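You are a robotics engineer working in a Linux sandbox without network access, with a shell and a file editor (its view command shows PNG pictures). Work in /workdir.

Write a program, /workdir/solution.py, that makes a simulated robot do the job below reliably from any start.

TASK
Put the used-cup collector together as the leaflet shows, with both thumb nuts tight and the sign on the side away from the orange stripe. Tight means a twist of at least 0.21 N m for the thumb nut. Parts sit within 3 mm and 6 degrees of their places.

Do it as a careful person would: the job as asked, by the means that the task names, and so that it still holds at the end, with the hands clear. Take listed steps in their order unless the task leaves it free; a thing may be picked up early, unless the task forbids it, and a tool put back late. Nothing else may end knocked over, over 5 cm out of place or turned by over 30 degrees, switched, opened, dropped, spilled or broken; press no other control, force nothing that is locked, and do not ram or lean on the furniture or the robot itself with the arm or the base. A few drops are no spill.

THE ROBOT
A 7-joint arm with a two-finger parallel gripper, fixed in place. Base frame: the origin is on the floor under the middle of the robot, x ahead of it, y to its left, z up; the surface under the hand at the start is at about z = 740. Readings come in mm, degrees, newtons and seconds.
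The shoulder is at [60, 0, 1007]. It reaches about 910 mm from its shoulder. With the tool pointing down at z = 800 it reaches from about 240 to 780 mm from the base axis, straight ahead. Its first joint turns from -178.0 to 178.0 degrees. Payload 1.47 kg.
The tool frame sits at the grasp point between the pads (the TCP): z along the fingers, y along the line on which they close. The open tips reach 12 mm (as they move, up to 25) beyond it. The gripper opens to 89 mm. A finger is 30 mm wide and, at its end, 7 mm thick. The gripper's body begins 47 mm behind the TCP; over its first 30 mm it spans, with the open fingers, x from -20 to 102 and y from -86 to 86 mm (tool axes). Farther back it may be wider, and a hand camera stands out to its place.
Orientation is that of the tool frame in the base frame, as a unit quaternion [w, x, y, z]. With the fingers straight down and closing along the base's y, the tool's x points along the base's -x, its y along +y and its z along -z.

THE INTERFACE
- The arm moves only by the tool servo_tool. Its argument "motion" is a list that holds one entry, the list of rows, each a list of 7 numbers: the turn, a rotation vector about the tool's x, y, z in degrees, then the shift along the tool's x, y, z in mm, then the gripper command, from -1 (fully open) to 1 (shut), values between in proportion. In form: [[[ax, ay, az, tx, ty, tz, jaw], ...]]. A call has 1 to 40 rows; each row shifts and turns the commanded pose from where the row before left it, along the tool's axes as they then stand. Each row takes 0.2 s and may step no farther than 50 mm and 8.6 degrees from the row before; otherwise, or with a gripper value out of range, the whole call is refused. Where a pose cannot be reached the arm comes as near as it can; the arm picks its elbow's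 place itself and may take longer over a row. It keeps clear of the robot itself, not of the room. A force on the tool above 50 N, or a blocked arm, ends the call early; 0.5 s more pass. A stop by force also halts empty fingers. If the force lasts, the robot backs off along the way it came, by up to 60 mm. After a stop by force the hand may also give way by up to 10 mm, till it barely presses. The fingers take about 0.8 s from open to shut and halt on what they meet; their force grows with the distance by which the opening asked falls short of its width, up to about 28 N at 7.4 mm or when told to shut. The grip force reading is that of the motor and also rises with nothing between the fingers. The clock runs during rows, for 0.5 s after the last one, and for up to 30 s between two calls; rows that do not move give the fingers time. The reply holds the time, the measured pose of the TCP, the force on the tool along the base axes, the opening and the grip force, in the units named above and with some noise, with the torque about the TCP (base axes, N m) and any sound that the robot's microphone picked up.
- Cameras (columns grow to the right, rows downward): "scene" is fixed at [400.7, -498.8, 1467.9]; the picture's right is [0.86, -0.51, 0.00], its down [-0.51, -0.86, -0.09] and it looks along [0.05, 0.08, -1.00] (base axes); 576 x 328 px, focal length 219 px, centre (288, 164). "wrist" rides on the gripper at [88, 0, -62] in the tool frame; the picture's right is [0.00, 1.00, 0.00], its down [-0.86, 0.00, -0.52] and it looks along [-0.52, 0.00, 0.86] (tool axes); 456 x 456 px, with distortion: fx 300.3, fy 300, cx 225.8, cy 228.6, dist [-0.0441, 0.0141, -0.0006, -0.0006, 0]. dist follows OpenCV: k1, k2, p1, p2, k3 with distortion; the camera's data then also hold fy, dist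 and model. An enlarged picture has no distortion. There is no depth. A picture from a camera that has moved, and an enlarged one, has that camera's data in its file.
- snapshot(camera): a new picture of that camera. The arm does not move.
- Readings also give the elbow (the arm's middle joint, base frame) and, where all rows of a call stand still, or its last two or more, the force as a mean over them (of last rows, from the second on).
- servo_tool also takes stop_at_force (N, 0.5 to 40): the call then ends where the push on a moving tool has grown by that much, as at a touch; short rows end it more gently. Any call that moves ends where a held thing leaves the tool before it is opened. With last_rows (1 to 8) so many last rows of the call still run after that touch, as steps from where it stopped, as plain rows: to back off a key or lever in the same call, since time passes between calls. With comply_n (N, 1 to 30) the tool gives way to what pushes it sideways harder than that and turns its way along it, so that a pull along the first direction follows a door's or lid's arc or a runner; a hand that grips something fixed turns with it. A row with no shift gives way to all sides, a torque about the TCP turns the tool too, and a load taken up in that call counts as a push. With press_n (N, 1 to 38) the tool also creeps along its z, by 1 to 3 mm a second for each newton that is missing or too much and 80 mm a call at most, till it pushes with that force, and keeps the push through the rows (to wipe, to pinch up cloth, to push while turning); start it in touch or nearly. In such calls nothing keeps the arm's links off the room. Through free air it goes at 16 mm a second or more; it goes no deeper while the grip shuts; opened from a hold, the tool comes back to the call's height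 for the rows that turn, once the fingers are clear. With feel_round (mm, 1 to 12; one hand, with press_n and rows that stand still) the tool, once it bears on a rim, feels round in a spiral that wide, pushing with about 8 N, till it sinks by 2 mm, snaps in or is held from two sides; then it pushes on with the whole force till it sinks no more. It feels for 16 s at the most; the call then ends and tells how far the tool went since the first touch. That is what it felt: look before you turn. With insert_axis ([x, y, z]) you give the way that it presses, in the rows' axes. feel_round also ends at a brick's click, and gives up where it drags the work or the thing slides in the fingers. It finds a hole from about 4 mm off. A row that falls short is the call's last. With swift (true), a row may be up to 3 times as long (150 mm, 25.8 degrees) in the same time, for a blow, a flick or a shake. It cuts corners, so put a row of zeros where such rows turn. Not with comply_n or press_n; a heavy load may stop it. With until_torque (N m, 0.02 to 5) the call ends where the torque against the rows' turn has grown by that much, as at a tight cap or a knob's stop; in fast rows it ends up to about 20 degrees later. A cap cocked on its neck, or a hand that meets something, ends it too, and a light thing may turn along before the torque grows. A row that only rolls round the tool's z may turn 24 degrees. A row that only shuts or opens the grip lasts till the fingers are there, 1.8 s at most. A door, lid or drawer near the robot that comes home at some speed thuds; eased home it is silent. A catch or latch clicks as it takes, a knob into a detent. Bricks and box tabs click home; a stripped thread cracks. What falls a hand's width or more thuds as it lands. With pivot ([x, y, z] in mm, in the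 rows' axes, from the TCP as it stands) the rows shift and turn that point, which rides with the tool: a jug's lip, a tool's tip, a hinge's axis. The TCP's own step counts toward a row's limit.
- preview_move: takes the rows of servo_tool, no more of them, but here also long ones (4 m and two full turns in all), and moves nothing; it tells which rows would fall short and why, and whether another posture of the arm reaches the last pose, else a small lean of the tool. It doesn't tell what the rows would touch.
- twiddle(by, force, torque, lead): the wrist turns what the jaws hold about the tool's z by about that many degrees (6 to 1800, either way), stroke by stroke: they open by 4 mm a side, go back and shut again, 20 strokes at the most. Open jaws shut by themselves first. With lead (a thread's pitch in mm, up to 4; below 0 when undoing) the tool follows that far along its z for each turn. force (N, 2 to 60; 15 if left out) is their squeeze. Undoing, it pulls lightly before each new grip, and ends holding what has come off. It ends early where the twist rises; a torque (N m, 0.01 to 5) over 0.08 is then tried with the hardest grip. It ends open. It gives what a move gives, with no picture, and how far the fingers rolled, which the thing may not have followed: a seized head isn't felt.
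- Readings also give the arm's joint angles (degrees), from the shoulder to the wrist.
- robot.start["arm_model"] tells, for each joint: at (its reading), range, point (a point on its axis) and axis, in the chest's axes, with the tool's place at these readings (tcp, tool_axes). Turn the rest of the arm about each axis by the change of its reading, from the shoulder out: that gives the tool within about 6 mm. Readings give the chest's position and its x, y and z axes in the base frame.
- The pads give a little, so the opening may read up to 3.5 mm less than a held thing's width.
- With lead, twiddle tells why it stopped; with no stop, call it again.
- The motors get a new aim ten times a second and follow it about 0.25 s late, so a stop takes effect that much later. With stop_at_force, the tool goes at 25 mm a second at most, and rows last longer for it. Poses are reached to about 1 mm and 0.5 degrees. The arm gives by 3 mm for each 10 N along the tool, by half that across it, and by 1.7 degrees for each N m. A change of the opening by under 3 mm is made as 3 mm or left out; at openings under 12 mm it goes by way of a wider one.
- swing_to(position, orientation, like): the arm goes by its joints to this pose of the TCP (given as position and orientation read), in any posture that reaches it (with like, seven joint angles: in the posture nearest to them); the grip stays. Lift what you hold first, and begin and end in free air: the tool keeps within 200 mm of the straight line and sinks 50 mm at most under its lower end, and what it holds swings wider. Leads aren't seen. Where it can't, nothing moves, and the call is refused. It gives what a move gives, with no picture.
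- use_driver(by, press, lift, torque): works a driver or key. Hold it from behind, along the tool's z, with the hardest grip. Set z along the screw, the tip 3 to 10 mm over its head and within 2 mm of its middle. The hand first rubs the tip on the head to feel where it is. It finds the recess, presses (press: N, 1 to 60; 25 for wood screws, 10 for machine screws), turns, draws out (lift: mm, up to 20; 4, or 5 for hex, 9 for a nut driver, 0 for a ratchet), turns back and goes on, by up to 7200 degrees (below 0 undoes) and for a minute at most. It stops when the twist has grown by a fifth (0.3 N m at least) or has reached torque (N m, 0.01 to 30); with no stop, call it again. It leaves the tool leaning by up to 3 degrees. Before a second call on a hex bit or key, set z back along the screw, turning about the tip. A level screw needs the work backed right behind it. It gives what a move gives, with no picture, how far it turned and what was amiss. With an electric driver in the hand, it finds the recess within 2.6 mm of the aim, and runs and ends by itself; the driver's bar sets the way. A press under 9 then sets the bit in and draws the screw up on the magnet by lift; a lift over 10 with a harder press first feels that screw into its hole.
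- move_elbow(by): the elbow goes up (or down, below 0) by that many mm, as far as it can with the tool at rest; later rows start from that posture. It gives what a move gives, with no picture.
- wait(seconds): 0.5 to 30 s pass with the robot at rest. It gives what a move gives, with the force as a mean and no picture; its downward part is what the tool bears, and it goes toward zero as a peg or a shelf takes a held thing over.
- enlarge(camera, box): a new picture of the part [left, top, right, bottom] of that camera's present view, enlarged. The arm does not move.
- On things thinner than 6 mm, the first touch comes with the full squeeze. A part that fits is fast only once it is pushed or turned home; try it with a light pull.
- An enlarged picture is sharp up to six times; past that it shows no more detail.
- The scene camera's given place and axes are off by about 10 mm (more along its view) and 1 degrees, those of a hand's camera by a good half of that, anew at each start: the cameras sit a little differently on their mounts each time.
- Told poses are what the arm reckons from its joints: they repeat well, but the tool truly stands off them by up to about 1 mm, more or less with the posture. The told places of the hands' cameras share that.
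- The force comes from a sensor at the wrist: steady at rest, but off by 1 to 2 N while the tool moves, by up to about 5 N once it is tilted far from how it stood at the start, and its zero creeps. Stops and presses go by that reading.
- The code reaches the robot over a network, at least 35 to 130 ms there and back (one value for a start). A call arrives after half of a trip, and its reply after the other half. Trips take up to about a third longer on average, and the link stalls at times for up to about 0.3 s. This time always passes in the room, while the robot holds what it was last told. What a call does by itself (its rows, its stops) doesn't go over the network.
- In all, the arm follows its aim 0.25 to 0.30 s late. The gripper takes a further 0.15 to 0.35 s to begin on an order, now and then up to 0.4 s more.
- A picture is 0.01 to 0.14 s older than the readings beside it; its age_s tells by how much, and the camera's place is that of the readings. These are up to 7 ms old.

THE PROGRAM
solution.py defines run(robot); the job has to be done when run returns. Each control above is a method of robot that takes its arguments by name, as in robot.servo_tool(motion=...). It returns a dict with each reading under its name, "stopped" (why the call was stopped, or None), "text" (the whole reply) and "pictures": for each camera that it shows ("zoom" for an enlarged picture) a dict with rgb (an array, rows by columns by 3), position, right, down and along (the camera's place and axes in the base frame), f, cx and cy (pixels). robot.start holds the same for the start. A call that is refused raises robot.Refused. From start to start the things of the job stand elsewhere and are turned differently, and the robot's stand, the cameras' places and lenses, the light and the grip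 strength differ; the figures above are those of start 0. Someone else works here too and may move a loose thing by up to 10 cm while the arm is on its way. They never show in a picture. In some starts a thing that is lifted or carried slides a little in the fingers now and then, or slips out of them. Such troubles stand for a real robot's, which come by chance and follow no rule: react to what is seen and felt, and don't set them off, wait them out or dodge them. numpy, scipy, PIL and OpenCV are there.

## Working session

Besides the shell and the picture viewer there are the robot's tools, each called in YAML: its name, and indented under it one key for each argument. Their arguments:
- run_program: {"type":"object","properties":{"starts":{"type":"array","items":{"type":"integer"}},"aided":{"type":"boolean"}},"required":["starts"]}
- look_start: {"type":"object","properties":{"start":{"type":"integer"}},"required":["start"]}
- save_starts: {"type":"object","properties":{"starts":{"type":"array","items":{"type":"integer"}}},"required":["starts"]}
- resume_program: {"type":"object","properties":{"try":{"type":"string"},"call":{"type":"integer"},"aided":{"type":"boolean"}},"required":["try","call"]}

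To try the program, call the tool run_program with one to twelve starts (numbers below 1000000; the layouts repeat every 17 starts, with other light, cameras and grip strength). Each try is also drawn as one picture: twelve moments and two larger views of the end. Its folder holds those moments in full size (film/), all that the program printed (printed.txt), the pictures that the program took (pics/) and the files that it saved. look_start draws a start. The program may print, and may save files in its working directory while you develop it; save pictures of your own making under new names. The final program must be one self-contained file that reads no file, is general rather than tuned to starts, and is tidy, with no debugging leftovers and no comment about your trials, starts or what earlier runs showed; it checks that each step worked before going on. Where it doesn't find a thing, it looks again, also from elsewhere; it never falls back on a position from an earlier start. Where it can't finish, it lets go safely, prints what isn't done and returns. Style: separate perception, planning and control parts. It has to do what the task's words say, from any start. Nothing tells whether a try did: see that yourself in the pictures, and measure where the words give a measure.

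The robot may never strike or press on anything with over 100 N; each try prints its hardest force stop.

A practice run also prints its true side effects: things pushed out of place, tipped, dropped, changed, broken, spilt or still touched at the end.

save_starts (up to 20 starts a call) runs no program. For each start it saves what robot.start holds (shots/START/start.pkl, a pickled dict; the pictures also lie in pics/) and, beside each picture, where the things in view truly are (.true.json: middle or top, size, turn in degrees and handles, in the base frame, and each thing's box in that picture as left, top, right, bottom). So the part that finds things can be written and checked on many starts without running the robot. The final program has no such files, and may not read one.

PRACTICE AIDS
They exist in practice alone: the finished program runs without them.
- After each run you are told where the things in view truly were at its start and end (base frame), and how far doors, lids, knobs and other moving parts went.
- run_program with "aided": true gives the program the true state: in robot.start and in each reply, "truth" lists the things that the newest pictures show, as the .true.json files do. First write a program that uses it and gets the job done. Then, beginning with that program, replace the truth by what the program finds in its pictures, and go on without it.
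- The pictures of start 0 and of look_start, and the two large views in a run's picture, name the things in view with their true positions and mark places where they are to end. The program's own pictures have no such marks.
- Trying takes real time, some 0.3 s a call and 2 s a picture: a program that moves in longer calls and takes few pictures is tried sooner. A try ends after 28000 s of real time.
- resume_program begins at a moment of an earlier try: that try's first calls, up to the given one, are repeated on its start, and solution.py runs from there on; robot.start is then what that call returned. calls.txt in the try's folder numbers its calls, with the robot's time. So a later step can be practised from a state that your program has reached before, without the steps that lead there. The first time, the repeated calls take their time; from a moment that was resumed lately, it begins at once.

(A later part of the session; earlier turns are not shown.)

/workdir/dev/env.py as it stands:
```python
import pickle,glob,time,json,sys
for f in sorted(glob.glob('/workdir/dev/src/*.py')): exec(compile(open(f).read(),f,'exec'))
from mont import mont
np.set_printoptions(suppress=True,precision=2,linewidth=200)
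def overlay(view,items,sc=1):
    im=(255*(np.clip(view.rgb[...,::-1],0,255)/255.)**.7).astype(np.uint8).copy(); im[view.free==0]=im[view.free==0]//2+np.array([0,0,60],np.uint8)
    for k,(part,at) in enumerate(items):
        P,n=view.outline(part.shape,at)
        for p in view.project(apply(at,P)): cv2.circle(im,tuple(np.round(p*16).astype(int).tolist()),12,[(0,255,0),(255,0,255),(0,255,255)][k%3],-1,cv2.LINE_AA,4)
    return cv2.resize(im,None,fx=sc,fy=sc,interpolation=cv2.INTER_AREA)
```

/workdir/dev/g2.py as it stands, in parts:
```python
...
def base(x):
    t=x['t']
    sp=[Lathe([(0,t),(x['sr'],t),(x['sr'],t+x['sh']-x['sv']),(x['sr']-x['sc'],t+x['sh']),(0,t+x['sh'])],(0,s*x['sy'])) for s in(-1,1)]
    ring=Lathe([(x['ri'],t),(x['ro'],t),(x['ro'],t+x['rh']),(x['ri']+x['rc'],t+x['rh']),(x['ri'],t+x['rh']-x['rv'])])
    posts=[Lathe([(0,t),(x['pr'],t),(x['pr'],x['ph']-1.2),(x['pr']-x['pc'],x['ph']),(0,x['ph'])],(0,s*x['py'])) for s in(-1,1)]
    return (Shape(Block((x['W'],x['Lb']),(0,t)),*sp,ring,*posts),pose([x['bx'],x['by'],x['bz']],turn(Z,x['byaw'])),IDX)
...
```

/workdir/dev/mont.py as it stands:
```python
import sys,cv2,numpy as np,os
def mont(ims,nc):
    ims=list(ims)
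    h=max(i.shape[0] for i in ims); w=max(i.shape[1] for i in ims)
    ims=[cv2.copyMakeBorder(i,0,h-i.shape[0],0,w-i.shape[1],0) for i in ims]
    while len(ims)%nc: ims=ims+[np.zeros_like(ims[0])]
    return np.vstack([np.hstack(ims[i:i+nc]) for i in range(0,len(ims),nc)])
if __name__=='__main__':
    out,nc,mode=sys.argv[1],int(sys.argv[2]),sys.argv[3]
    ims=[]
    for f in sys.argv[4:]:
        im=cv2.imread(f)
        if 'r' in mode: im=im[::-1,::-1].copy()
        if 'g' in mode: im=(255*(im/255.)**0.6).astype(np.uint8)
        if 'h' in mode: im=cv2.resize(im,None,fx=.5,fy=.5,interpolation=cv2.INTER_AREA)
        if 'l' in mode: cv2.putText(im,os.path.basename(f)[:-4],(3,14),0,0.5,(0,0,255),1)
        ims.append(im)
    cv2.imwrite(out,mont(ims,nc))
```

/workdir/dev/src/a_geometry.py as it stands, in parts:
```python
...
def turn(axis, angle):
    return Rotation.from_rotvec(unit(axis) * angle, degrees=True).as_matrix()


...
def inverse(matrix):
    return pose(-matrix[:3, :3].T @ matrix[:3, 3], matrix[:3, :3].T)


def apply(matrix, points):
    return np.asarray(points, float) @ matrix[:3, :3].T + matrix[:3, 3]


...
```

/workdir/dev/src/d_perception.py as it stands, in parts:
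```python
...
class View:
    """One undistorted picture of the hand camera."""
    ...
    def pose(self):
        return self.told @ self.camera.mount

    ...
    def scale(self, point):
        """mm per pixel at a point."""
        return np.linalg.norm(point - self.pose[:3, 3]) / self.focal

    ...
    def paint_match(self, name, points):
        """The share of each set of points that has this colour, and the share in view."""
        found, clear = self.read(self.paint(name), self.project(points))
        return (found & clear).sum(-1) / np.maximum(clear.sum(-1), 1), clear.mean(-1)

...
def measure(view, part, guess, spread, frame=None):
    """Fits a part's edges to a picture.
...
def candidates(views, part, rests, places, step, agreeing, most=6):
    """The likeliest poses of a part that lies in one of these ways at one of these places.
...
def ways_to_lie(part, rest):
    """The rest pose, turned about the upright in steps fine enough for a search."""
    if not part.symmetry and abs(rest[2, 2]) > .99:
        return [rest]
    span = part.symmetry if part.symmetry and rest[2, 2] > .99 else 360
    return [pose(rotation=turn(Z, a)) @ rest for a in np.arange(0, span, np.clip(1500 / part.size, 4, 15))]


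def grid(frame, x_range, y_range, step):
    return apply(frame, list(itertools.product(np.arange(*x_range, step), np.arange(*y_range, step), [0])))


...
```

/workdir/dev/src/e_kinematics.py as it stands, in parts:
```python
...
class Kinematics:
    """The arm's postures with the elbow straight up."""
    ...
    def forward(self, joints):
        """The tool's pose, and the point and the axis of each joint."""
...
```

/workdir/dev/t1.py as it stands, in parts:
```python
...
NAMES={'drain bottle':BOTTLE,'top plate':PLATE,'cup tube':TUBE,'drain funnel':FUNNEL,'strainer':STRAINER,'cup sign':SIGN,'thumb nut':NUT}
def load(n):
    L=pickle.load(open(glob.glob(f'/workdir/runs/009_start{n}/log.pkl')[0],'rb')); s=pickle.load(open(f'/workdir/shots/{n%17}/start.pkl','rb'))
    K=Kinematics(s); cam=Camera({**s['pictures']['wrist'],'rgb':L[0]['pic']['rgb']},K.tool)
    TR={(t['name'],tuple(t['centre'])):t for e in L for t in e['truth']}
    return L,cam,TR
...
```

```bash
cd /workdir/dev; cat > t6.py <<'E'
from t1 import *
for n in map(int,sys.argv[1:]):
    L,cam,TR=load(n); cam.mount,base=pickle.load(open(f'cal{n}.pkl','rb')); views=[View(cam,e['pic'],88.9) for e in L]
    if base[:3,0]@(base[:3,3]-[60,0,0])<0: base=base@pose(rotation=turn(Z,180))
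    print(n)
    places=grid(base,(-270,290),(-480,480),6); loc=apply(inverse(base),places); places=places[~((loc[:,0]>78)&(abs(loc[:,1])<222))]
    for name,p in list(NAMES.items())+[('stand',FUNNEL_STAND)]:
        t0=time.time()
        rests=[r for rest in p.rests[:2 if p is FUNNEL else 1] for r in ways_to_lie(p,rest)]
        C=candidates(views,p,rests,places,6,2,5); t1=time.time()
        tr=[np.array(t['centre']) for t in TR.values() if t['name']==name]
        out=[]
        for c in C:
            vs=sorted([v for v in views if v.paint_match(p.paint,apply(c,p.flecks))[1]>.9],key=lambda v:v.scale(c[:3,3]))[:3]
            ss=[measure(v,p,c,[5,5,1.5,1,1,6] if p is not PLATE else [6,6,4,3,3,3]) for v in vs]
            d=min([np.linalg.norm(apply(c,p.middle)[:2]-t[:2]) for t in tr]+[999])
            out.append(('*' if d<15 else '')+'%d['%d+' '.join('%.2f/%.1f'%(s.edges,s.paint) for s in ss)+']')
        print('  %-12s %.1f %.1f'%(name,t1-t0,time.time()-t1),*out)
E
(python t6.py 17 19 21 22 > o1.txt & python t6.py 25 26 29 33 > o2.txt; wait); cat o1.txt o2.txt | cut -c1-190
```

```text
17
  drain bottle 0.8 0.5 *2[0.83/1.0 0.98/0.8 0.95/0.9] *9[0.83/1.0 0.98/0.8 0.95/0.9] 232[0.30/0.8 0.33/0.6 0.53/1.0] 332[0.08/0.2 0.02/0.3 0.35/0.3] 382[0.28/0.9 0.29/0.9 0.33/1.0]
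  top plate    13.5 3.4 *1[0.78/1.0 0.70/1.0 0.74/1.0] *1[0.66/1.0 0.59/1.0 0.63/1.0] *1[0.37/0.7 0.38/0.9 0.74/1.0] *1[0.37/0.8 0.49/0.9 0.33/0.8] *7[0.32/0.7 0.31/0.7 0.22/0.7]
  cup tube     0.3 0.7 *4[0.90/0.9 0.92/0.7 0.91/0.8] *5[0.88/0.9 0.83/0.9 0.82/0.8] *12[0.88/0.9 0.84/0.9 0.82/0.8] 20[0.87/0.9 0.83/0.9] 19[0.90/0.9 0.92/0.7 0.91/0.8]
  drain funnel 3.0 0.5 *3[0.74/1.0 0.28/0.9 0.65/1.0] 16[0.69/1.0 0.33/1.0 0.54/1.0] *11[0.21/0.4 0.11/0.6 0.26/0.5] *13[0.72/1.0 0.23/0.9 0.68/1.0] *11[0.27/0.7 0.27/0.8 0.34/0.8]
  strainer     0.7 0.4 *1[0.94/1.0 0.91/1.0 0.80/1.0] 307[0.43/1.0 0.46/1.0 0.27/1.0] 81[0.35/0.5 0.32/0.5 0.40/0.8] 100[0.35/0.6 0.35/0.5 0.30/0.7] 756[0.50/0.7 0.69/0.7 0.36/0.7]
  cup sign     1.4 0.4 *6[0.81/1.0 0.62/0.1 0.68/0.7] 25[0.59/0.9 0.62/0.8 0.54/0.8] 61[0.26/0.0 0.68/0.4 0.40/0.1] 37[0.29/0.6 0.65/0.8 0.59/0.7] *13[0.26/0.4 0.58/0.8 0.60/0.8]
  thumb nut    0.5 0.3 *2[0.86/1.0 0.64/0.9 0.87/1.0] *3[0.87/0.9 0.85/0.9 0.82/1.0] 200[0.46/1.0 0.40/1.0 0.33/1.0] 81[0.40/1.0 0.48/1.0 0.39/1.0] 246[0.26/1.0 0.29/1.0 0.12/1.0]
  stand        0.4 0.4 999[0.81/1.0 0.67/1.0 0.64/1.0] 999[0.71/0.3 0.58/0.7 0.63/0.5] 999[0.46/0.6 0.63/0.6 0.63/0.4] 999[0.28/1.0 0.17/0.9 0.07/1.0] 999[0.26/0.8 0.22/1.0 0.22/0.9]
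19
  drain bottle 0.9 0.5 *1[0.94/0.6 0.74/0.9 0.49/0.8] 229[0.12/0.8 0.02/0.0 0.18/0.7] 245[0.30/0.7 0.30/0.5 0.55/0.1] 407[0.04/0.9 0.32/0.6 0.24/1.0] 443[0.07/1.0 0.06/1.0 0.28/1.0]
  top plate    14.2 3.0 *0[0.59/1.0 0.61/0.9 0.65/1.0] *0[0.52/1.0 0.52/0.9 0.58/1.0] 156[0.52/0.5 0.63/0.0 0.50/0.2] 148[0.52/0.2 0.67/0.0 0.50/0.3] 148[0.32/0.6 0.28/0.2 0.19/0.3]
  cup tube     0.2 0.5 *3[0.65/1.0 0.65/0.9 0.80/1.0] *1[0.87/0.7 0.58/0.6] 27[0.19/0.9 0.23/0.6 0.49/1.0] 22[0.87/0.7 0.59/0.6] 86[0.13/0.9]
  drain funnel 2.9 0.6 *2[0.86/0.9 0.82/0.9 0.18/0.0] 41[0.46/0.9 0.53/1.0 0.20/0.0] *2[0.17/0.9 0.59/1.0 0.13/0.0] 42[0.57/1.0 0.44/1.0 0.23/0.0] *14[0.25/0.9 0.50/1.0 0.14/0.0]
  strainer     0.9 0.5 *2[0.86/1.0 0.85/0.1 0.69/0.0] 230[0.32/0.9 0.65/0.4 0.36/1.0] 115[0.35/1.0 0.26/1.0 0.30/1.0] 110[0.21/1.0 0.30/1.0 0.24/1.0] 148[0.15/1.0 0.11/1.0 0.18/1.0]
  cup sign     1.7 0.6 *2[0.77/1.0 0.65/0.9 0.73/1.0] 73[0.13/0.0 0.48/0.4 0.11/0.0] 43[0.08/0.1 0.54/0.8 0.16/0.0] 25[0.22/0.9 0.53/0.9 0.63/1.0] *2[0.73/1.0 0.52/0.1 0.70/1.0]
  thumb nut    0.7 0.4 *1[0.81/1.0 0.89/1.0 0.72/1.0] *5[0.65/1.0 0.79/0.9 0.80/1.0] 235[0.33/0.8 0.24/1.0 0.39/0.9] 110[0.21/1.0 0.34/0.1 0.23/0.0] *14[0.60/1.0 0.39/0.9 0.80/1.0]
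  stand        0.4 0.5 999[0.71/0.6 0.59/0.9 0.69/1.0] 999[0.03/1.0 0.17/0.9 0.20/0.9] 999[0.10/1.0 0.20/1.0 0.10/0.4] 999[0.06/0.8 0.13/0.5 0.03/0.2] 999[0.10/0.2 0.16/0.6 0.08/0.9]
21
  drain bottle 1.1 0.5 *3[0.96/0.6 0.77/1.0 0.90/0.9] 250[0.32/0.6 0.52/1.0 0.37/0.6] 328[0.16/0.2 0.31/1.0 0.19/0.3] 408[0.21/0.9 0.36/1.0 0.26/0.9] 182[0.14/1.0 0.14/1.0 0.27/0.9]
  top plate    13.7 3.4 *2[0.70/1.0 0.67/0.9 0.64/1.0] *1[0.59/1.0 0.57/1.0 0.53/1.0] 164[0.52/0.2 0.65/0.0 0.54/0.2] 150[0.19/0.5 0.18/0.4 0.15/0.5] *4[0.37/0.9 0.26/0.8 0.33/0.8]
  cup tube     0.3 0.7 *1[0.81/0.9 0.80/1.0 0.81/1.0] *2[0.75/1.0 0.68/0.9 0.79/0.9] 25[0.60/1.0 0.24/0.2 0.74/1.0] 82[0.04/0.2 0.06/0.1 0.33/0.1] 24[0.63/0.8 0.80/1.0 0.78/1.0]
  drain funnel 2.9 0.3 *1[0.82/1.0 0.09/0.0] 55[0.50/1.0] 53[0.52/1.0] *8[0.20/0.9 0.58/1.0 0.21/0.0] 54[0.44/1.0]
  strainer     0.9 0.5 *3[0.76/1.0 0.61/1.0 0.63/1.0] 331[0.37/1.0 0.60/1.0 0.41/1.0] 266[0.27/0.8 0.37/0.7 0.36/0.8] 267[0.30/0.7 0.28/0.8 0.24/0.9] 428[0.36/0.8 0.32/0.8 0.20/0.8]
  cup sign     1.5 0.5 *6[0.79/1.0 0.61/1.0 0.75/1.0] 36[0.11/0.1 0.61/0.8 0.16/0.1] 60[0.16/0.0 0.59/0.6 0.27/0.0] 23[0.43/0.8 0.42/0.0 0.42/0.8] *6[0.32/0.8 0.52/0.1 0.37/0.7]
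  thumb nut    0.6 0.4 *1[0.80/0.9 0.80/1.0 0.79/1.0] *2[0.77/1.0 0.86/0.9 0.76/1.0] 228[0.35/0.9 0.32/0.8 0.40/0.9] 191[0.46/0.6 0.33/1.0 0.41/0.1] 272[0.32/1.0 0.36/1.0 0.38/1.0]
  stand        0.5 0.4 999[0.64/1.0 0.29/0.2 0.65/1.0] 999[0.57/0.5 0.53/0.8 0.59/0.4] 999[0.46/0.6 0.52/0.6 0.56/0.4] 999[0.08/1.0 -0.02/1.0 0.05/1.0] 999[0.09/1.0 0.51/0.7 0.00/1.0]
22
  drain bottle 0.9 0.5 *3[0.83/0.8 0.69/1.0 0.92/0.8] 220[0.12/0.7 0.15/0.3 -0.01/0.3] 268[0.31/0.7 0.29/0.6 0.64/0.9] 117[0.03/0.8 0.28/0.7 0.30/0.9] 379[0.13/0.9 0.11/1.0 0.02/0.7]
  top plate    11.8 2.9 *1[0.68/1.0 0.67/1.0 0.68/1.0] *1[0.60/0.8 0.58/1.0 0.60/0.9] 180[0.17/0.5 0.22/0.5 0.17/0.6] *1[0.33/0.8 0.45/1.0 0.32/0.9] *3[0.32/0.8 0.25/0.8 0.31/0.9]
  cup tube     0.2 0.6 *2[0.82/0.9 0.75/1.0] *1[0.78/0.8 0.79/0.7 0.74/0.9] 25[0.56/0.8 0.70/0.8 0.70/1.0] 55[0.09/0.7 0.14/0.7] 22[0.82/0.9 0.75/1.0]
  drain funnel 3.4 0.7 *4[0.71/1.0 0.28/1.0 0.76/1.0] 19[0.22/0.9 0.28/0.9 0.27/0.9] 34[0.24/0.7 0.32/0.7 0.21/0.8] 19[0.60/1.0 0.17/0.9 0.42/1.0] 43[0.22/0.4 0.28/0.7 0.22/0.4]
  strainer     0.9 0.5 307[0.35/1.0 0.39/1.0 0.42/1.0] *2[0.60/1.0 0.35/1.0 0.69/1.0] 329[0.32/1.0 0.37/1.0 0.32/1.0] 393[0.33/0.8 0.28/0.9 0.36/0.9] 161[0.48/0.8 0.29/0.2 0.34/0.5]
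  cup sign     1.6 0.5 *1[0.79/1.0 0.63/1.0 0.88/1.0] 49[0.18/0.0 0.23/0.0 0.53/0.8] 68[0.15/0.0 0.20/0.0 0.57/0.4] 25[0.66/0.9 0.58/0.8 0.23/0.8] 38[0.12/0.6 0.11/0.7 0.60/0.8]
  thumb nut    0.6 0.4 *1[0.77/1.0 0.87/0.9 0.71/1.0] *4[0.66/1.0 0.85/1.0 0.81/1.0] 267[0.39/0.8 0.34/1.0 0.45/0.9] 160[0.49/0.6 0.46/0.2 0.50/0.5] 325[0.40/1.0 0.30/1.0 0.33/1.0]
  stand        0.4 0.4 999[0.75/0.6 0.64/1.0 0.78/1.0] 999[0.50/0.7 0.53/0.8 0.57/0.4] 999[0.06/1.0 0.23/1.0 0.08/0.8] 999[0.18/0.8 0.12/0.7 0.29/0.8] 999[0.12/0.8 0.17/0.7 0.22/0.8]
25
  drain bottle 1.0 0.5 *2[0.80/0.9 0.66/1.0 0.67/0.9] 289[0.23/0.7 0.26/0.7 0.37/1.0] 266[0.17/0.8 0.17/0.6 0.29/0.9] 222[0.13/1.0 0.30/1.0 0.09/1.0] 430[0.23/0.9 0.22/1.0 0.33/1.0]
  top plate    13.4 3.0 *1[0.66/1.0 0.60/1.0 0.54/1.0] *3[0.61/1.0 0.56/0.9 0.50/1.0] *1[0.24/0.7 0.27/0.8 0.26/0.8] 152[0.55/0.1 0.43/0.3 0.65/0.1] *1[0.22/0.8 0.27/0.8]
  cup tube     0.3 0.6 *0[0.77/0.9 0.73/1.0 0.79/0.9] *2[0.77/0.9 0.64/0.7 0.85/1.0] 21[0.76/0.9 0.69/1.0 0.79/0.9] 48[0.07/0.6 0.22/0.8 0.37/1.0] 23[0.69/1.0 0.64/0.7]
  drain funnel 3.0 0.6 *4[0.93/1.0 0.85/0.9 0.89/1.0] 44[0.18/0.6 0.53/0.9 0.37/0.9] 45[0.13/0.1 0.48/1.0 0.27/0.9] 43[0.18/0.9 0.41/0.9 0.17/0.9] 40[0.20/0.7 0.44/0.9 0.42/0.9]
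  strainer     0.9 0.6 *2[0.84/1.0 0.88/1.0 0.70/1.0] 337[0.34/1.0 0.39/1.0 0.24/1.0] 480[0.19/1.0 0.26/1.0 0.15/1.0] 263[0.16/1.0 0.30/1.0 0.32/1.0] 66[0.25/0.8 0.24/1.0 0.27/0.7]
  cup sign     1.4 0.5 *2[0.73/1.0 0.57/0.3 0.51/1.0] 25[0.22/0.9 0.57/1.0 0.52/0.9] 36[0.25/0.5 0.62/0.8 0.55/0.7] 67[0.20/0.0 0.63/0.4 0.29/0.1] 17[0.42/0.8 0.53/0.2 0.45/0.3]
  thumb nut    0.6 0.3 *1[0.73/1.0 0.76/1.0 0.71/1.0] *2[0.72/0.9 0.71/1.0 0.80/1.0] 211[0.39/0.9 0.39/0.9 0.32/0.8] 67[0.30/1.0 0.46/1.0 0.20/1.0] 233[0.24/1.0 0.22/1.0 0.11/1.0]
  stand        0.4 0.4 999[0.67/1.0 0.65/1.0 0.65/1.0] 999[0.43/0.6 0.57/0.3 0.42/0.4] 999[0.24/0.8 0.10/0.7 0.14/0.8] 999[0.49/0.5 0.60/0.1 0.53/0.5] 999[0.01/1.0 0.27/0.7 0.13/1.0]
26
  drain bottle 0.9 0.5 *5[0.96/0.7 0.81/1.0 0.89/0.9] 286[0.30/0.6 0.35/0.6 0.59/1.0] 447[0.33/1.0 0.37/1.0 0.19/0.9] 155[0.22/0.7 0.25/0.7 0.34/0.7] 166[0.26/0.6 0.24/0.9 0.22/0.8]
  top plate    13.6 2.8 *2[0.75/0.9 0.75/1.0 0.82/1.0] *4[0.69/1.0 0.72/0.9 0.73/1.0] 138[0.58/0.1 0.68/0.0 0.59/0.1] 138[0.58/0.1 0.65/0.0 0.60/0.1] 152[0.57/0.1 0.67/0.0 0.60/0.1]
  cup tube     0.3 0.6 *3[0.87/0.9 0.93/0.8 0.93/0.8] *2[0.76/0.9 0.77/0.9 0.86/0.9] 15[0.87/0.9 0.93/0.8 0.93/0.8] 29[0.24/0.8 0.32/1.0 0.77/1.0] 25[0.76/0.9 0.26/0.2 0.86/0.9]
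  drain funnel 2.8 0.6 *6[0.92/1.0 0.87/0.9 0.83/1.0] 44[0.62/1.0 0.30/0.9 0.41/0.9] 52[0.48/0.9 0.63/0.8 0.60/0.8] 44[0.65/0.9 0.46/1.0 0.52/0.9] 42[0.64/1.0 0.28/0.3 0.28/0.8]
  strainer     0.9 0.5 *2[0.86/1.0 0.84/1.0 0.90/1.0] 219[0.45/1.0 0.54/1.0 0.60/1.0] 235[0.51/1.0 0.28/1.0 0.48/1.0] 87[0.42/0.8 0.47/0.9 0.55/0.8] 116[0.37/0.6 0.36/0.8 0.40/0.8]
  cup sign     1.7 0.5 18[0.70/0.9 0.67/0.9 0.88/1.0] *6[0.82/1.0 0.72/1.0 0.88/1.0] *12[0.66/0.1 0.64/1.0 0.89/1.0] 42[0.08/0.1 0.63/0.8 0.19/0.0] 66[0.20/0.0 0.23/0.0 0.60/0.4]
  thumb nut    0.7 0.4 *3[0.87/0.9 0.86/0.9 0.80/1.0] *4[0.86/1.0 0.76/1.0 0.81/1.0] 226[0.49/0.7 0.33/0.8 0.44/0.9] 96[0.33/1.0 0.35/1.0 0.36/1.0] 188[0.33/1.0 0.21/0.9 0.32/1.0]
  stand        0.6 0.5 999[0.69/0.9 0.27/0.0 0.54/1.0] 999[0.53/0.6 0.66/0.5 0.68/0.5] 999[0.62/0.6 0.65/0.5 0.69/0.3] 999[0.20/0.7 0.15/0.6 0.36/0.8] 999[0.31/1.0 0.28/1.0 0.37/1.0]
29
  drain bottle 0.8 0.7 221[0.13/1.0 0.19/1.0 0.16/1.0] *8[0.73/0.9 0.92/0.1 0.83/0.2] 378[0.24/0.9 0.26/0.4 0.28/0.3] 319[0.14/0.7 0.08/0.8 0.20/0.3] 102[0.25/0.7 0.26/0.2 0.44/0.0]
  top plate    22.1 2.9 *4[0.68/1.0 0.63/0.9] *4[0.64/0.9 0.61/0.9 0.62/0.8] 208[0.53/0.2 0.52/0.3 0.65/0.1] 240[0.19/0.5 0.20/0.8 0.21/0.6] 208[0.33/0.3 0.52/0.2 0.35/0.1]
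  cup tube     0.2 0.6 *1[0.78/0.8 0.71/0.5 0.79/0.9] *3[0.76/0.6 0.77/0.9 0.87/0.9] 31[0.28/0.2 0.33/0.1 0.73/0.8] 68[0.01/0.1 0.04/0.2 0.10/0.7] 106[0.12/0.5 0.16/0.7]
  drain funnel 3.0 0.6 *0[0.81/1.0 0.71/1.0 0.70/1.0] *12[0.79/1.0 0.68/0.9 0.70/1.0] 43[0.43/0.8 0.30/0.5 0.12/0.9] 16[0.25/0.9 0.42/0.9 0.21/0.8] 24[0.37/0.7 0.49/0.6 0.32/0.9]
  strainer     0.7 0.5 *1[0.86/0.9 0.89/0.1 0.91/0.1] 217[0.40/0.0 0.39/1.0 0.40/0.0] 171[0.35/0.9 0.37/1.0 0.38/0.9] 281[0.31/0.6 0.38/0.7 0.32/0.7] 235[0.35/0.7 0.12/0.7 0.32/0.8]
  cup sign     1.4 0.4 *3[0.82/1.0 0.65/1.0 0.90/1.0] 25[0.19/0.9 0.63/0.8 0.13/0.4] 43[0.15/0.4 -0.16/0.0 0.62/0.8] 73[0.22/0.0 0.03/0.0 0.52/0.4] 61[0.23/0.0 0.23/0.0 0.66/0.5]
  thumb nut    0.4 0.3 *2[0.76/1.0 0.85/1.0 0.74/1.0] *2[0.85/1.0 0.79/1.0 0.86/0.9] 365[0.34/0.7 0.39/0.6 0.46/0.8] 119[0.53/0.6 0.54/0.3 0.52/0.7] 630[0.26/1.0 0.26/0.8 0.00/0.0]
  stand        0.2 0.4 999[0.75/0.3 0.57/0.5 0.73/0.6] 999[0.41/0.6 0.25/0.4 0.02/0.0] 999[0.17/0.1 0.19/0.9 0.06/0.1] 999[0.16/0.9 0.11/0.6 0.08/0.5] 999[0.13/0.8 0.18/0.5 0.16/0.3]
33
  drain bottle 0.8 0.5 *2[0.94/0.6 0.57/1.0 0.53/1.0] 253[0.24/0.6 0.25/0.8 0.54/1.0] 389[0.25/0.8 0.28/0.9 0.47/0.8] 174[0.17/0.3 0.12/0.9 0.32/1.0] 30[0.17/0.5 0.94/0.6 0.30/0.7]
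  top plate    13.5 3.0 *2[0.54/1.0 0.59/0.9 0.48/1.0] *3[0.49/1.0 0.54/1.0 0.56/0.9] 156[0.53/0.2 0.67/0.0 0.48/0.6] 153[0.50/0.4 0.67/0.0 0.48/0.4] 153[0.35/0.3 0.30/0.1 0.19/0.4]
  cup tube     0.3 0.7 *2[0.76/0.9 0.80/0.6 0.87/0.8] *3[0.75/0.5 0.82/0.8 0.84/0.9] 25[0.76/0.9 0.64/0.5 0.82/0.8] 89[0.15/0.5 0.00/0.5 0.17/0.5] 26[0.54/0.5 0.75/0.8 0.60/0.7]
  drain funnel 3.3 0.6 *5[0.87/0.9 0.78/0.8 0.83/0.9] 43[0.40/0.9 0.57/1.0 -0.01/0.5] 33[0.40/0.9 0.50/1.0 0.04/0.7] 70[0.08/0.0 0.48/0.9 0.33/0.9] 15[0.07/1.0 0.49/1.0 0.22/0.9]
  strainer     0.8 0.4 *3[0.72/1.0 0.68/1.0 0.39/0.9] 344[0.32/1.0 0.61/1.0 0.37/1.0] 282[0.28/0.6 0.36/0.6 0.25/0.7] 119[0.43/0.9 0.24/1.0 0.15/1.0] 812[0.46/0.7 0.50/0.7 0.11/0.6]
  cup sign     1.3 0.4 *5[0.68/1.0 0.57/1.0 0.83/1.0] 19[0.42/0.8 0.53/0.0 0.84/1.0] 23[0.50/0.5 0.51/0.9 0.74/1.0] 47[0.19/0.0 0.48/0.7 0.26/0.0] *5[0.46/0.6 0.49/0.1 0.40/0.7]
  thumb nut    0.5 0.3 *3[0.69/1.0 0.78/0.9 0.73/1.0] *3[0.83/0.9 0.87/0.9 0.69/1.0] 257[0.34/0.8 0.19/0.9 0.46/0.8] 335[0.10/1.0 0.52/1.0 0.03/1.0] 233[0.39/0.8 0.20/0.9 0.42/0.9]
  stand        0.6 0.5 999[0.74/1.0 0.61/0.9 0.73/1.0] 999[0.53/0.7 0.47/0.5 0.48/0.4] 999[0.48/0.5 0.52/0.7 0.60/0.5] 999[0.54/0.3 0.62/0.5 0.65/0.5] 999[0.25/0.9 0.34/0.9 0.16/0.9]
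```

```bash
cd /workdir/dev; cat lib0.py | head -70; python - <<'E'
from env import *
for n in range(17):
    s=pickle.load(open(f'/workdir/shots/{n}/start.pkl','rb'))
    T={}
    for f in glob.glob(f'/workdir/shots/{n}/pics/*.true.json'):
        j=json.load(open(f)); j=j if isinstance(j,list) else j.get('things',j)
        for t in j: T[(t['name'],tuple(t['centre']))]=t
    b=[t for t in T.values() if t['name']=='cup collector base']
    if not b: print(n,'nobase',s['pictures']['scene']['position']); continue
    b=b[0]; B=pose([*b['centre'][:2],740],turn(Z,b['yaw']+90))
    lf=[apply(inverse(B),t['centre']).round() for t in T.values() if 'collector leaflet' in t['name']]
    print(n,b['centre'][:2],b['yaw'],'cam',apply(inverse(B),s['pictures']['scene']['position']).round(),'leaf',lf,'tool',apply(inverse(B),s['position']).round(),'J1',apply(inverse(B),[60,0,740]).round()[:2])
E
```

```text
import numpy as np, cv2, pickle, json
from scipy.spatial.transform import Rotation as Rot

def quat_R(q): return Rot.from_quat([q[1],q[2],q[3],q[0]]).as_matrix()
def R_quat(R):
    q=Rot.from_matrix(R).as_quat(); return [float(q[3]),float(q[0]),float(q[1]),float(q[2])]
def Rz(a): return Rot.from_euler('z',a,degrees=True).as_matrix()
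def Ry(a): return Rot.from_euler('y',a,degrees=True).as_matrix()
def Rx(a): return Rot.from_euler('x',a,degrees=True).as_matrix()
DOWN=np.diag([-1.,1,-1])
def down(yaw,pitch=0): return Rz(yaw)@Ry(-pitch)@DOWN
class Arm:
    def __init__(s,robot):
        s.r=robot; s.last=robot.start; s.jaw=-1.; s.sync()
    def sync(s):
        s.p=np.array(s.last['position'],float); s.R=quat_R(s.last['orientation'])
    def rows(s,p,R,step=40,ang=8,jaw=None):
        jaw=s.jaw if jaw is None else jaw
        rv=Rot.from_matrix(s.R.T@R).as_rotvec(); d=np.array(p)-s.p
        n=int(max(1,np.ceil(np.linalg.norm(d)/step),np.ceil(np.degrees(np.linalg.norm(rv))/ang)))
        out=[];Rc=s.R.copy()
        for i in range(n):
            out.append([*np.degrees(rv/n),*(Rc.T@d/n),jaw]); Rc=Rc@Rot.from_rotvec(rv/n).as_matrix()
        return [[float(x) for x in r] for r in out]
    def move(s,p,R=None,step=40,**kw):
        R=s.R if R is None else R
        rows=s.rows(p,R,step)
        for i in range(0,len(rows),40):
            s.last=s.r.servo_tool(motion=[rows[i:i+40]],**kw)
        s.sync()
        print('move',np.round(p,1),'->',s.p,'err',np.round(s.p-p,1),round(np.degrees(Rot.from_matrix(s.R.T@R).magnitude()),2),s.last['stopped'],s.last['force'],s.last['joint angles'],s.last['time_s'],list(s.last['pictures']))
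        return s.last
    def look(s,target,dist,yaw,pitch=0):
        R=down(yaw,pitch); al=R@np.array([-.5163,0,.8564])
        p=np.array(target)-al*dist-R@np.array([88,0,-62.])
        s.move(p,R)
        return s.r.snapshot(camera='wrist')
    def swing(s,p,R):
        az=np.degrees(np.arctan2(p[1],p[0]-60)); yaw=np.degrees(np.arctan2(R[1,1],R[0,1]))-90
        j7=(180+az-yaw+180)%360-180
        s.last=s.r.swing_to(position=[float(x) for x in p],orientation=R_quat(R),like=[float(az),-10,0,105,0,80,float(j7)])
        s.sync(); print('swing',np.round(p,1),'->',s.p,s.last['stopped'],s.last['joint angles'],s.last['time_s'])
    def grip(s,jaw,n=1):
        s.jaw=jaw
        s.last=s.r.servo_tool(motion=[[[0,0,0,0,0,0,jaw]]*n]); s.sync()
        print('grip',jaw,s.last['grip_width'],s.last['finger_force'],s.last['time_s'])
LOG=[]
def keep(tag,a,r):
    for c,p in r['pictures'].items():
        LOG.append(dict(tag=tag,cam=c,pic=p,read={k:v for k,v in a.last.items() if k not in('pictures','text')},truth=r.get('truth')))
def zoom(a,tag,half,cx=226,cy=228):
    r=a.r.enlarge(camera='wrist',box=[cx-half,cy-half,cx+half,cy+half]); keep(tag,a,r)
def dump(): pickle.dump(LOG,open('log.pkl','wb'))
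0 [325.0, -396.0] -135.0 cam [126. -19. 728.] leaf [] tool [-197. -256.  262.] J1 [-467.   93.]
1 nobase [ 224.2  490.1 1473.1]
2 nobase [ 228.1  491.3 1314. ]
3 [510.0, -150.0] -90.0 cam [-280.  645.  574.] leaf [array([181.,  -2., 233.])] tool [-68. 139. 337.] J1 [-450.  150.]
4 nobase [  50.8 -645.  1468.9]
5 [460.0, -50.0] -90.0 cam [ -65. -591.  572.] leaf [array([184.,   0., 233.])] tool [-60. -84. 338.] J1 [-400.   50.]
6 [560.0, 50.0] -90.0 cam [-339. -540.  572.] leaf [array([184.,   0., 233.])] tool [-100.  -98.  264.] J1 [-500.  -50.]
7 [460.0, 50.0] -90.0 cam [-229. -690.  730.] leaf [array([185.,  -2., 233.])] tool [ -42. -247.  319.] J1 [-400.  -50.]
8 [325.0, -396.0] -135.0 cam [  99. -251.  570.] leaf [array([184.,  -0., 233.])] tool [-101. -126.  267.] J1 [-467.   93.]
9 [431.0, -361.0] -135.0 cam [-167. -359.  572.] leaf [array([184.,   0., 233.])] tool [-169.  199.  298.] J1 [-518.   -7.]
10 [431.0, -361.0] -135.0 cam [  56. -347.  570.] leaf [array([184.,   0., 233.])] tool [-122.  101.  281.] J1 [-518.   -7.]
11 [361.0, -361.0] -135.0 cam [ -23. -420.  731.] leaf [array([183.,  -1., 233.])] tool [-121. -241.  288.] J1 [-468.   42.]
12 nobase [ 401.5 -639.8 1312.7]
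13 [396.0, -467.0] -135.0 cam [ 24. -21. 729.] leaf [] tool [-255. -236.  264.] J1 [-568.   93.]
14 [396.0, -467.0] -135.0 cam [  -2. -251.  570.] leaf [] tool [-212. -224.  304.] J1 [-568.   93.]
15 [325.0, -467.0] -135.0 cam [  51. -200.  570.] leaf [array([184.,   0., 233.])] tool [-119. -134.  291.] J1 [-518.  143.]
16 [431.0, -431.0] -135.0 cam [-102. -194.  729.] leaf [array([181.,   7., 233.])] tool [-150.  193.  349.] J1 [-567.   42.]
```

```bash
cd /workdir/dev; python - <<'E'
from t1 import *
for n in (17,19,21,22,25,26,29,33):
    L,cam,TR=load(n); s=pickle.load(open(f'/workdir/shots/{n%17}/start.pkl','rb')); K=Kinematics(s)
    f=sorted(glob.glob(f'/workdir/runs/009_start{n}/pics/*scene.json')); c=np.array(json.load(open(f[0]))['position']) if f else np.array(s['pictures']['scene']['position'])
    Q=[np.array(e['read']['joint angles']) for e in L]; best=1e9
    for a,b in zip(Q,Q[1:]):
        for t in np.linspace(0,1,20):
            T,P,A=K.forward(a+t*(b-a)); P=np.vstack([P,T[:3,3]])
            pts=np.vstack([np.linspace(p,q,20) for p,q in zip(P,P[1:])]); best=min(best,np.linalg.norm(pts-c,axis=1).min())
    print(n,len(f),c,round(best),[e['read']['stopped'] for e in L if e['read']['stopped']])
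print(K.points,K.axes,K.rest,K.tool,s['arm_model']['range'])
E
ls ../runs/009_start25 ../runs/009_start25/film | head -30
```

```text
17 1 [ 392.7  487.9 1477.8] 403 []
19 1 [ 229.2  492.3 1314. ] 349 []
21 1 [ 389.9  494.8 1473.3] 406 []
22 1 [ 399.5 -492.  1311. ] 234 []
25 1 [ 218.9 -643.1 1310.4] 190 []
26 1 [ 219.7 -641.1 1311.5] 211 []
29 1 [ 396.  -640.5 1312.8] 355 []
33 1 [ 217.6 -642.9 1310.7] 155 []
[[  59.8     0.09 1007.1 ]
 [  59.8     0.09 1007.1 ]
 [  33.8    24.89 1297.9 ]
 [  80.5     1.68 1304.  ]
 [ 393.37 -154.48 1336.  ]
 [ 393.37 -154.48 1336.  ]
 [ 461.16 -188.99 1239.  ]] [[ 0.    0.    1.  ]
 [ 0.69  0.72  0.  ]
 [-0.09  0.08  0.99]
 [ 0.45  0.89 -0.04]
 [ 0.88 -0.45 -0.13]
 [ 0.45  0.89  0.  ]
 [ 0.    0.   -1.  ]] [-43.69  -7.04  17.11 104.26   2.12  82.46 153.04] [[  -1.      0.      0.    461.26]
 [   0.      1.      0.   -188.89]
 [  -0.      0.     -1.   1089.2 ]
 [   0.      0.      0.      1.  ]] [[-175.0, 175.0], [-116.0, 118.0], [-175.0, 175.0], [-3.0, 181.0], [-175.0, 175.0], [-95.0, 178.0], [-175.0, 175.0]]
../runs/009_start25:
calls.txt
film
film.png
log.pkl
pics
printed.txt
solution.py

../runs/009_start25/film:
00_0s.png
01_5s.png
02_5s.png
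03_12s.png
04_17s.png
05_17s.png
06_25s.png
07_25s.png
08_30s.png
09_36s.png
10_36s.png
11_40s.png
```

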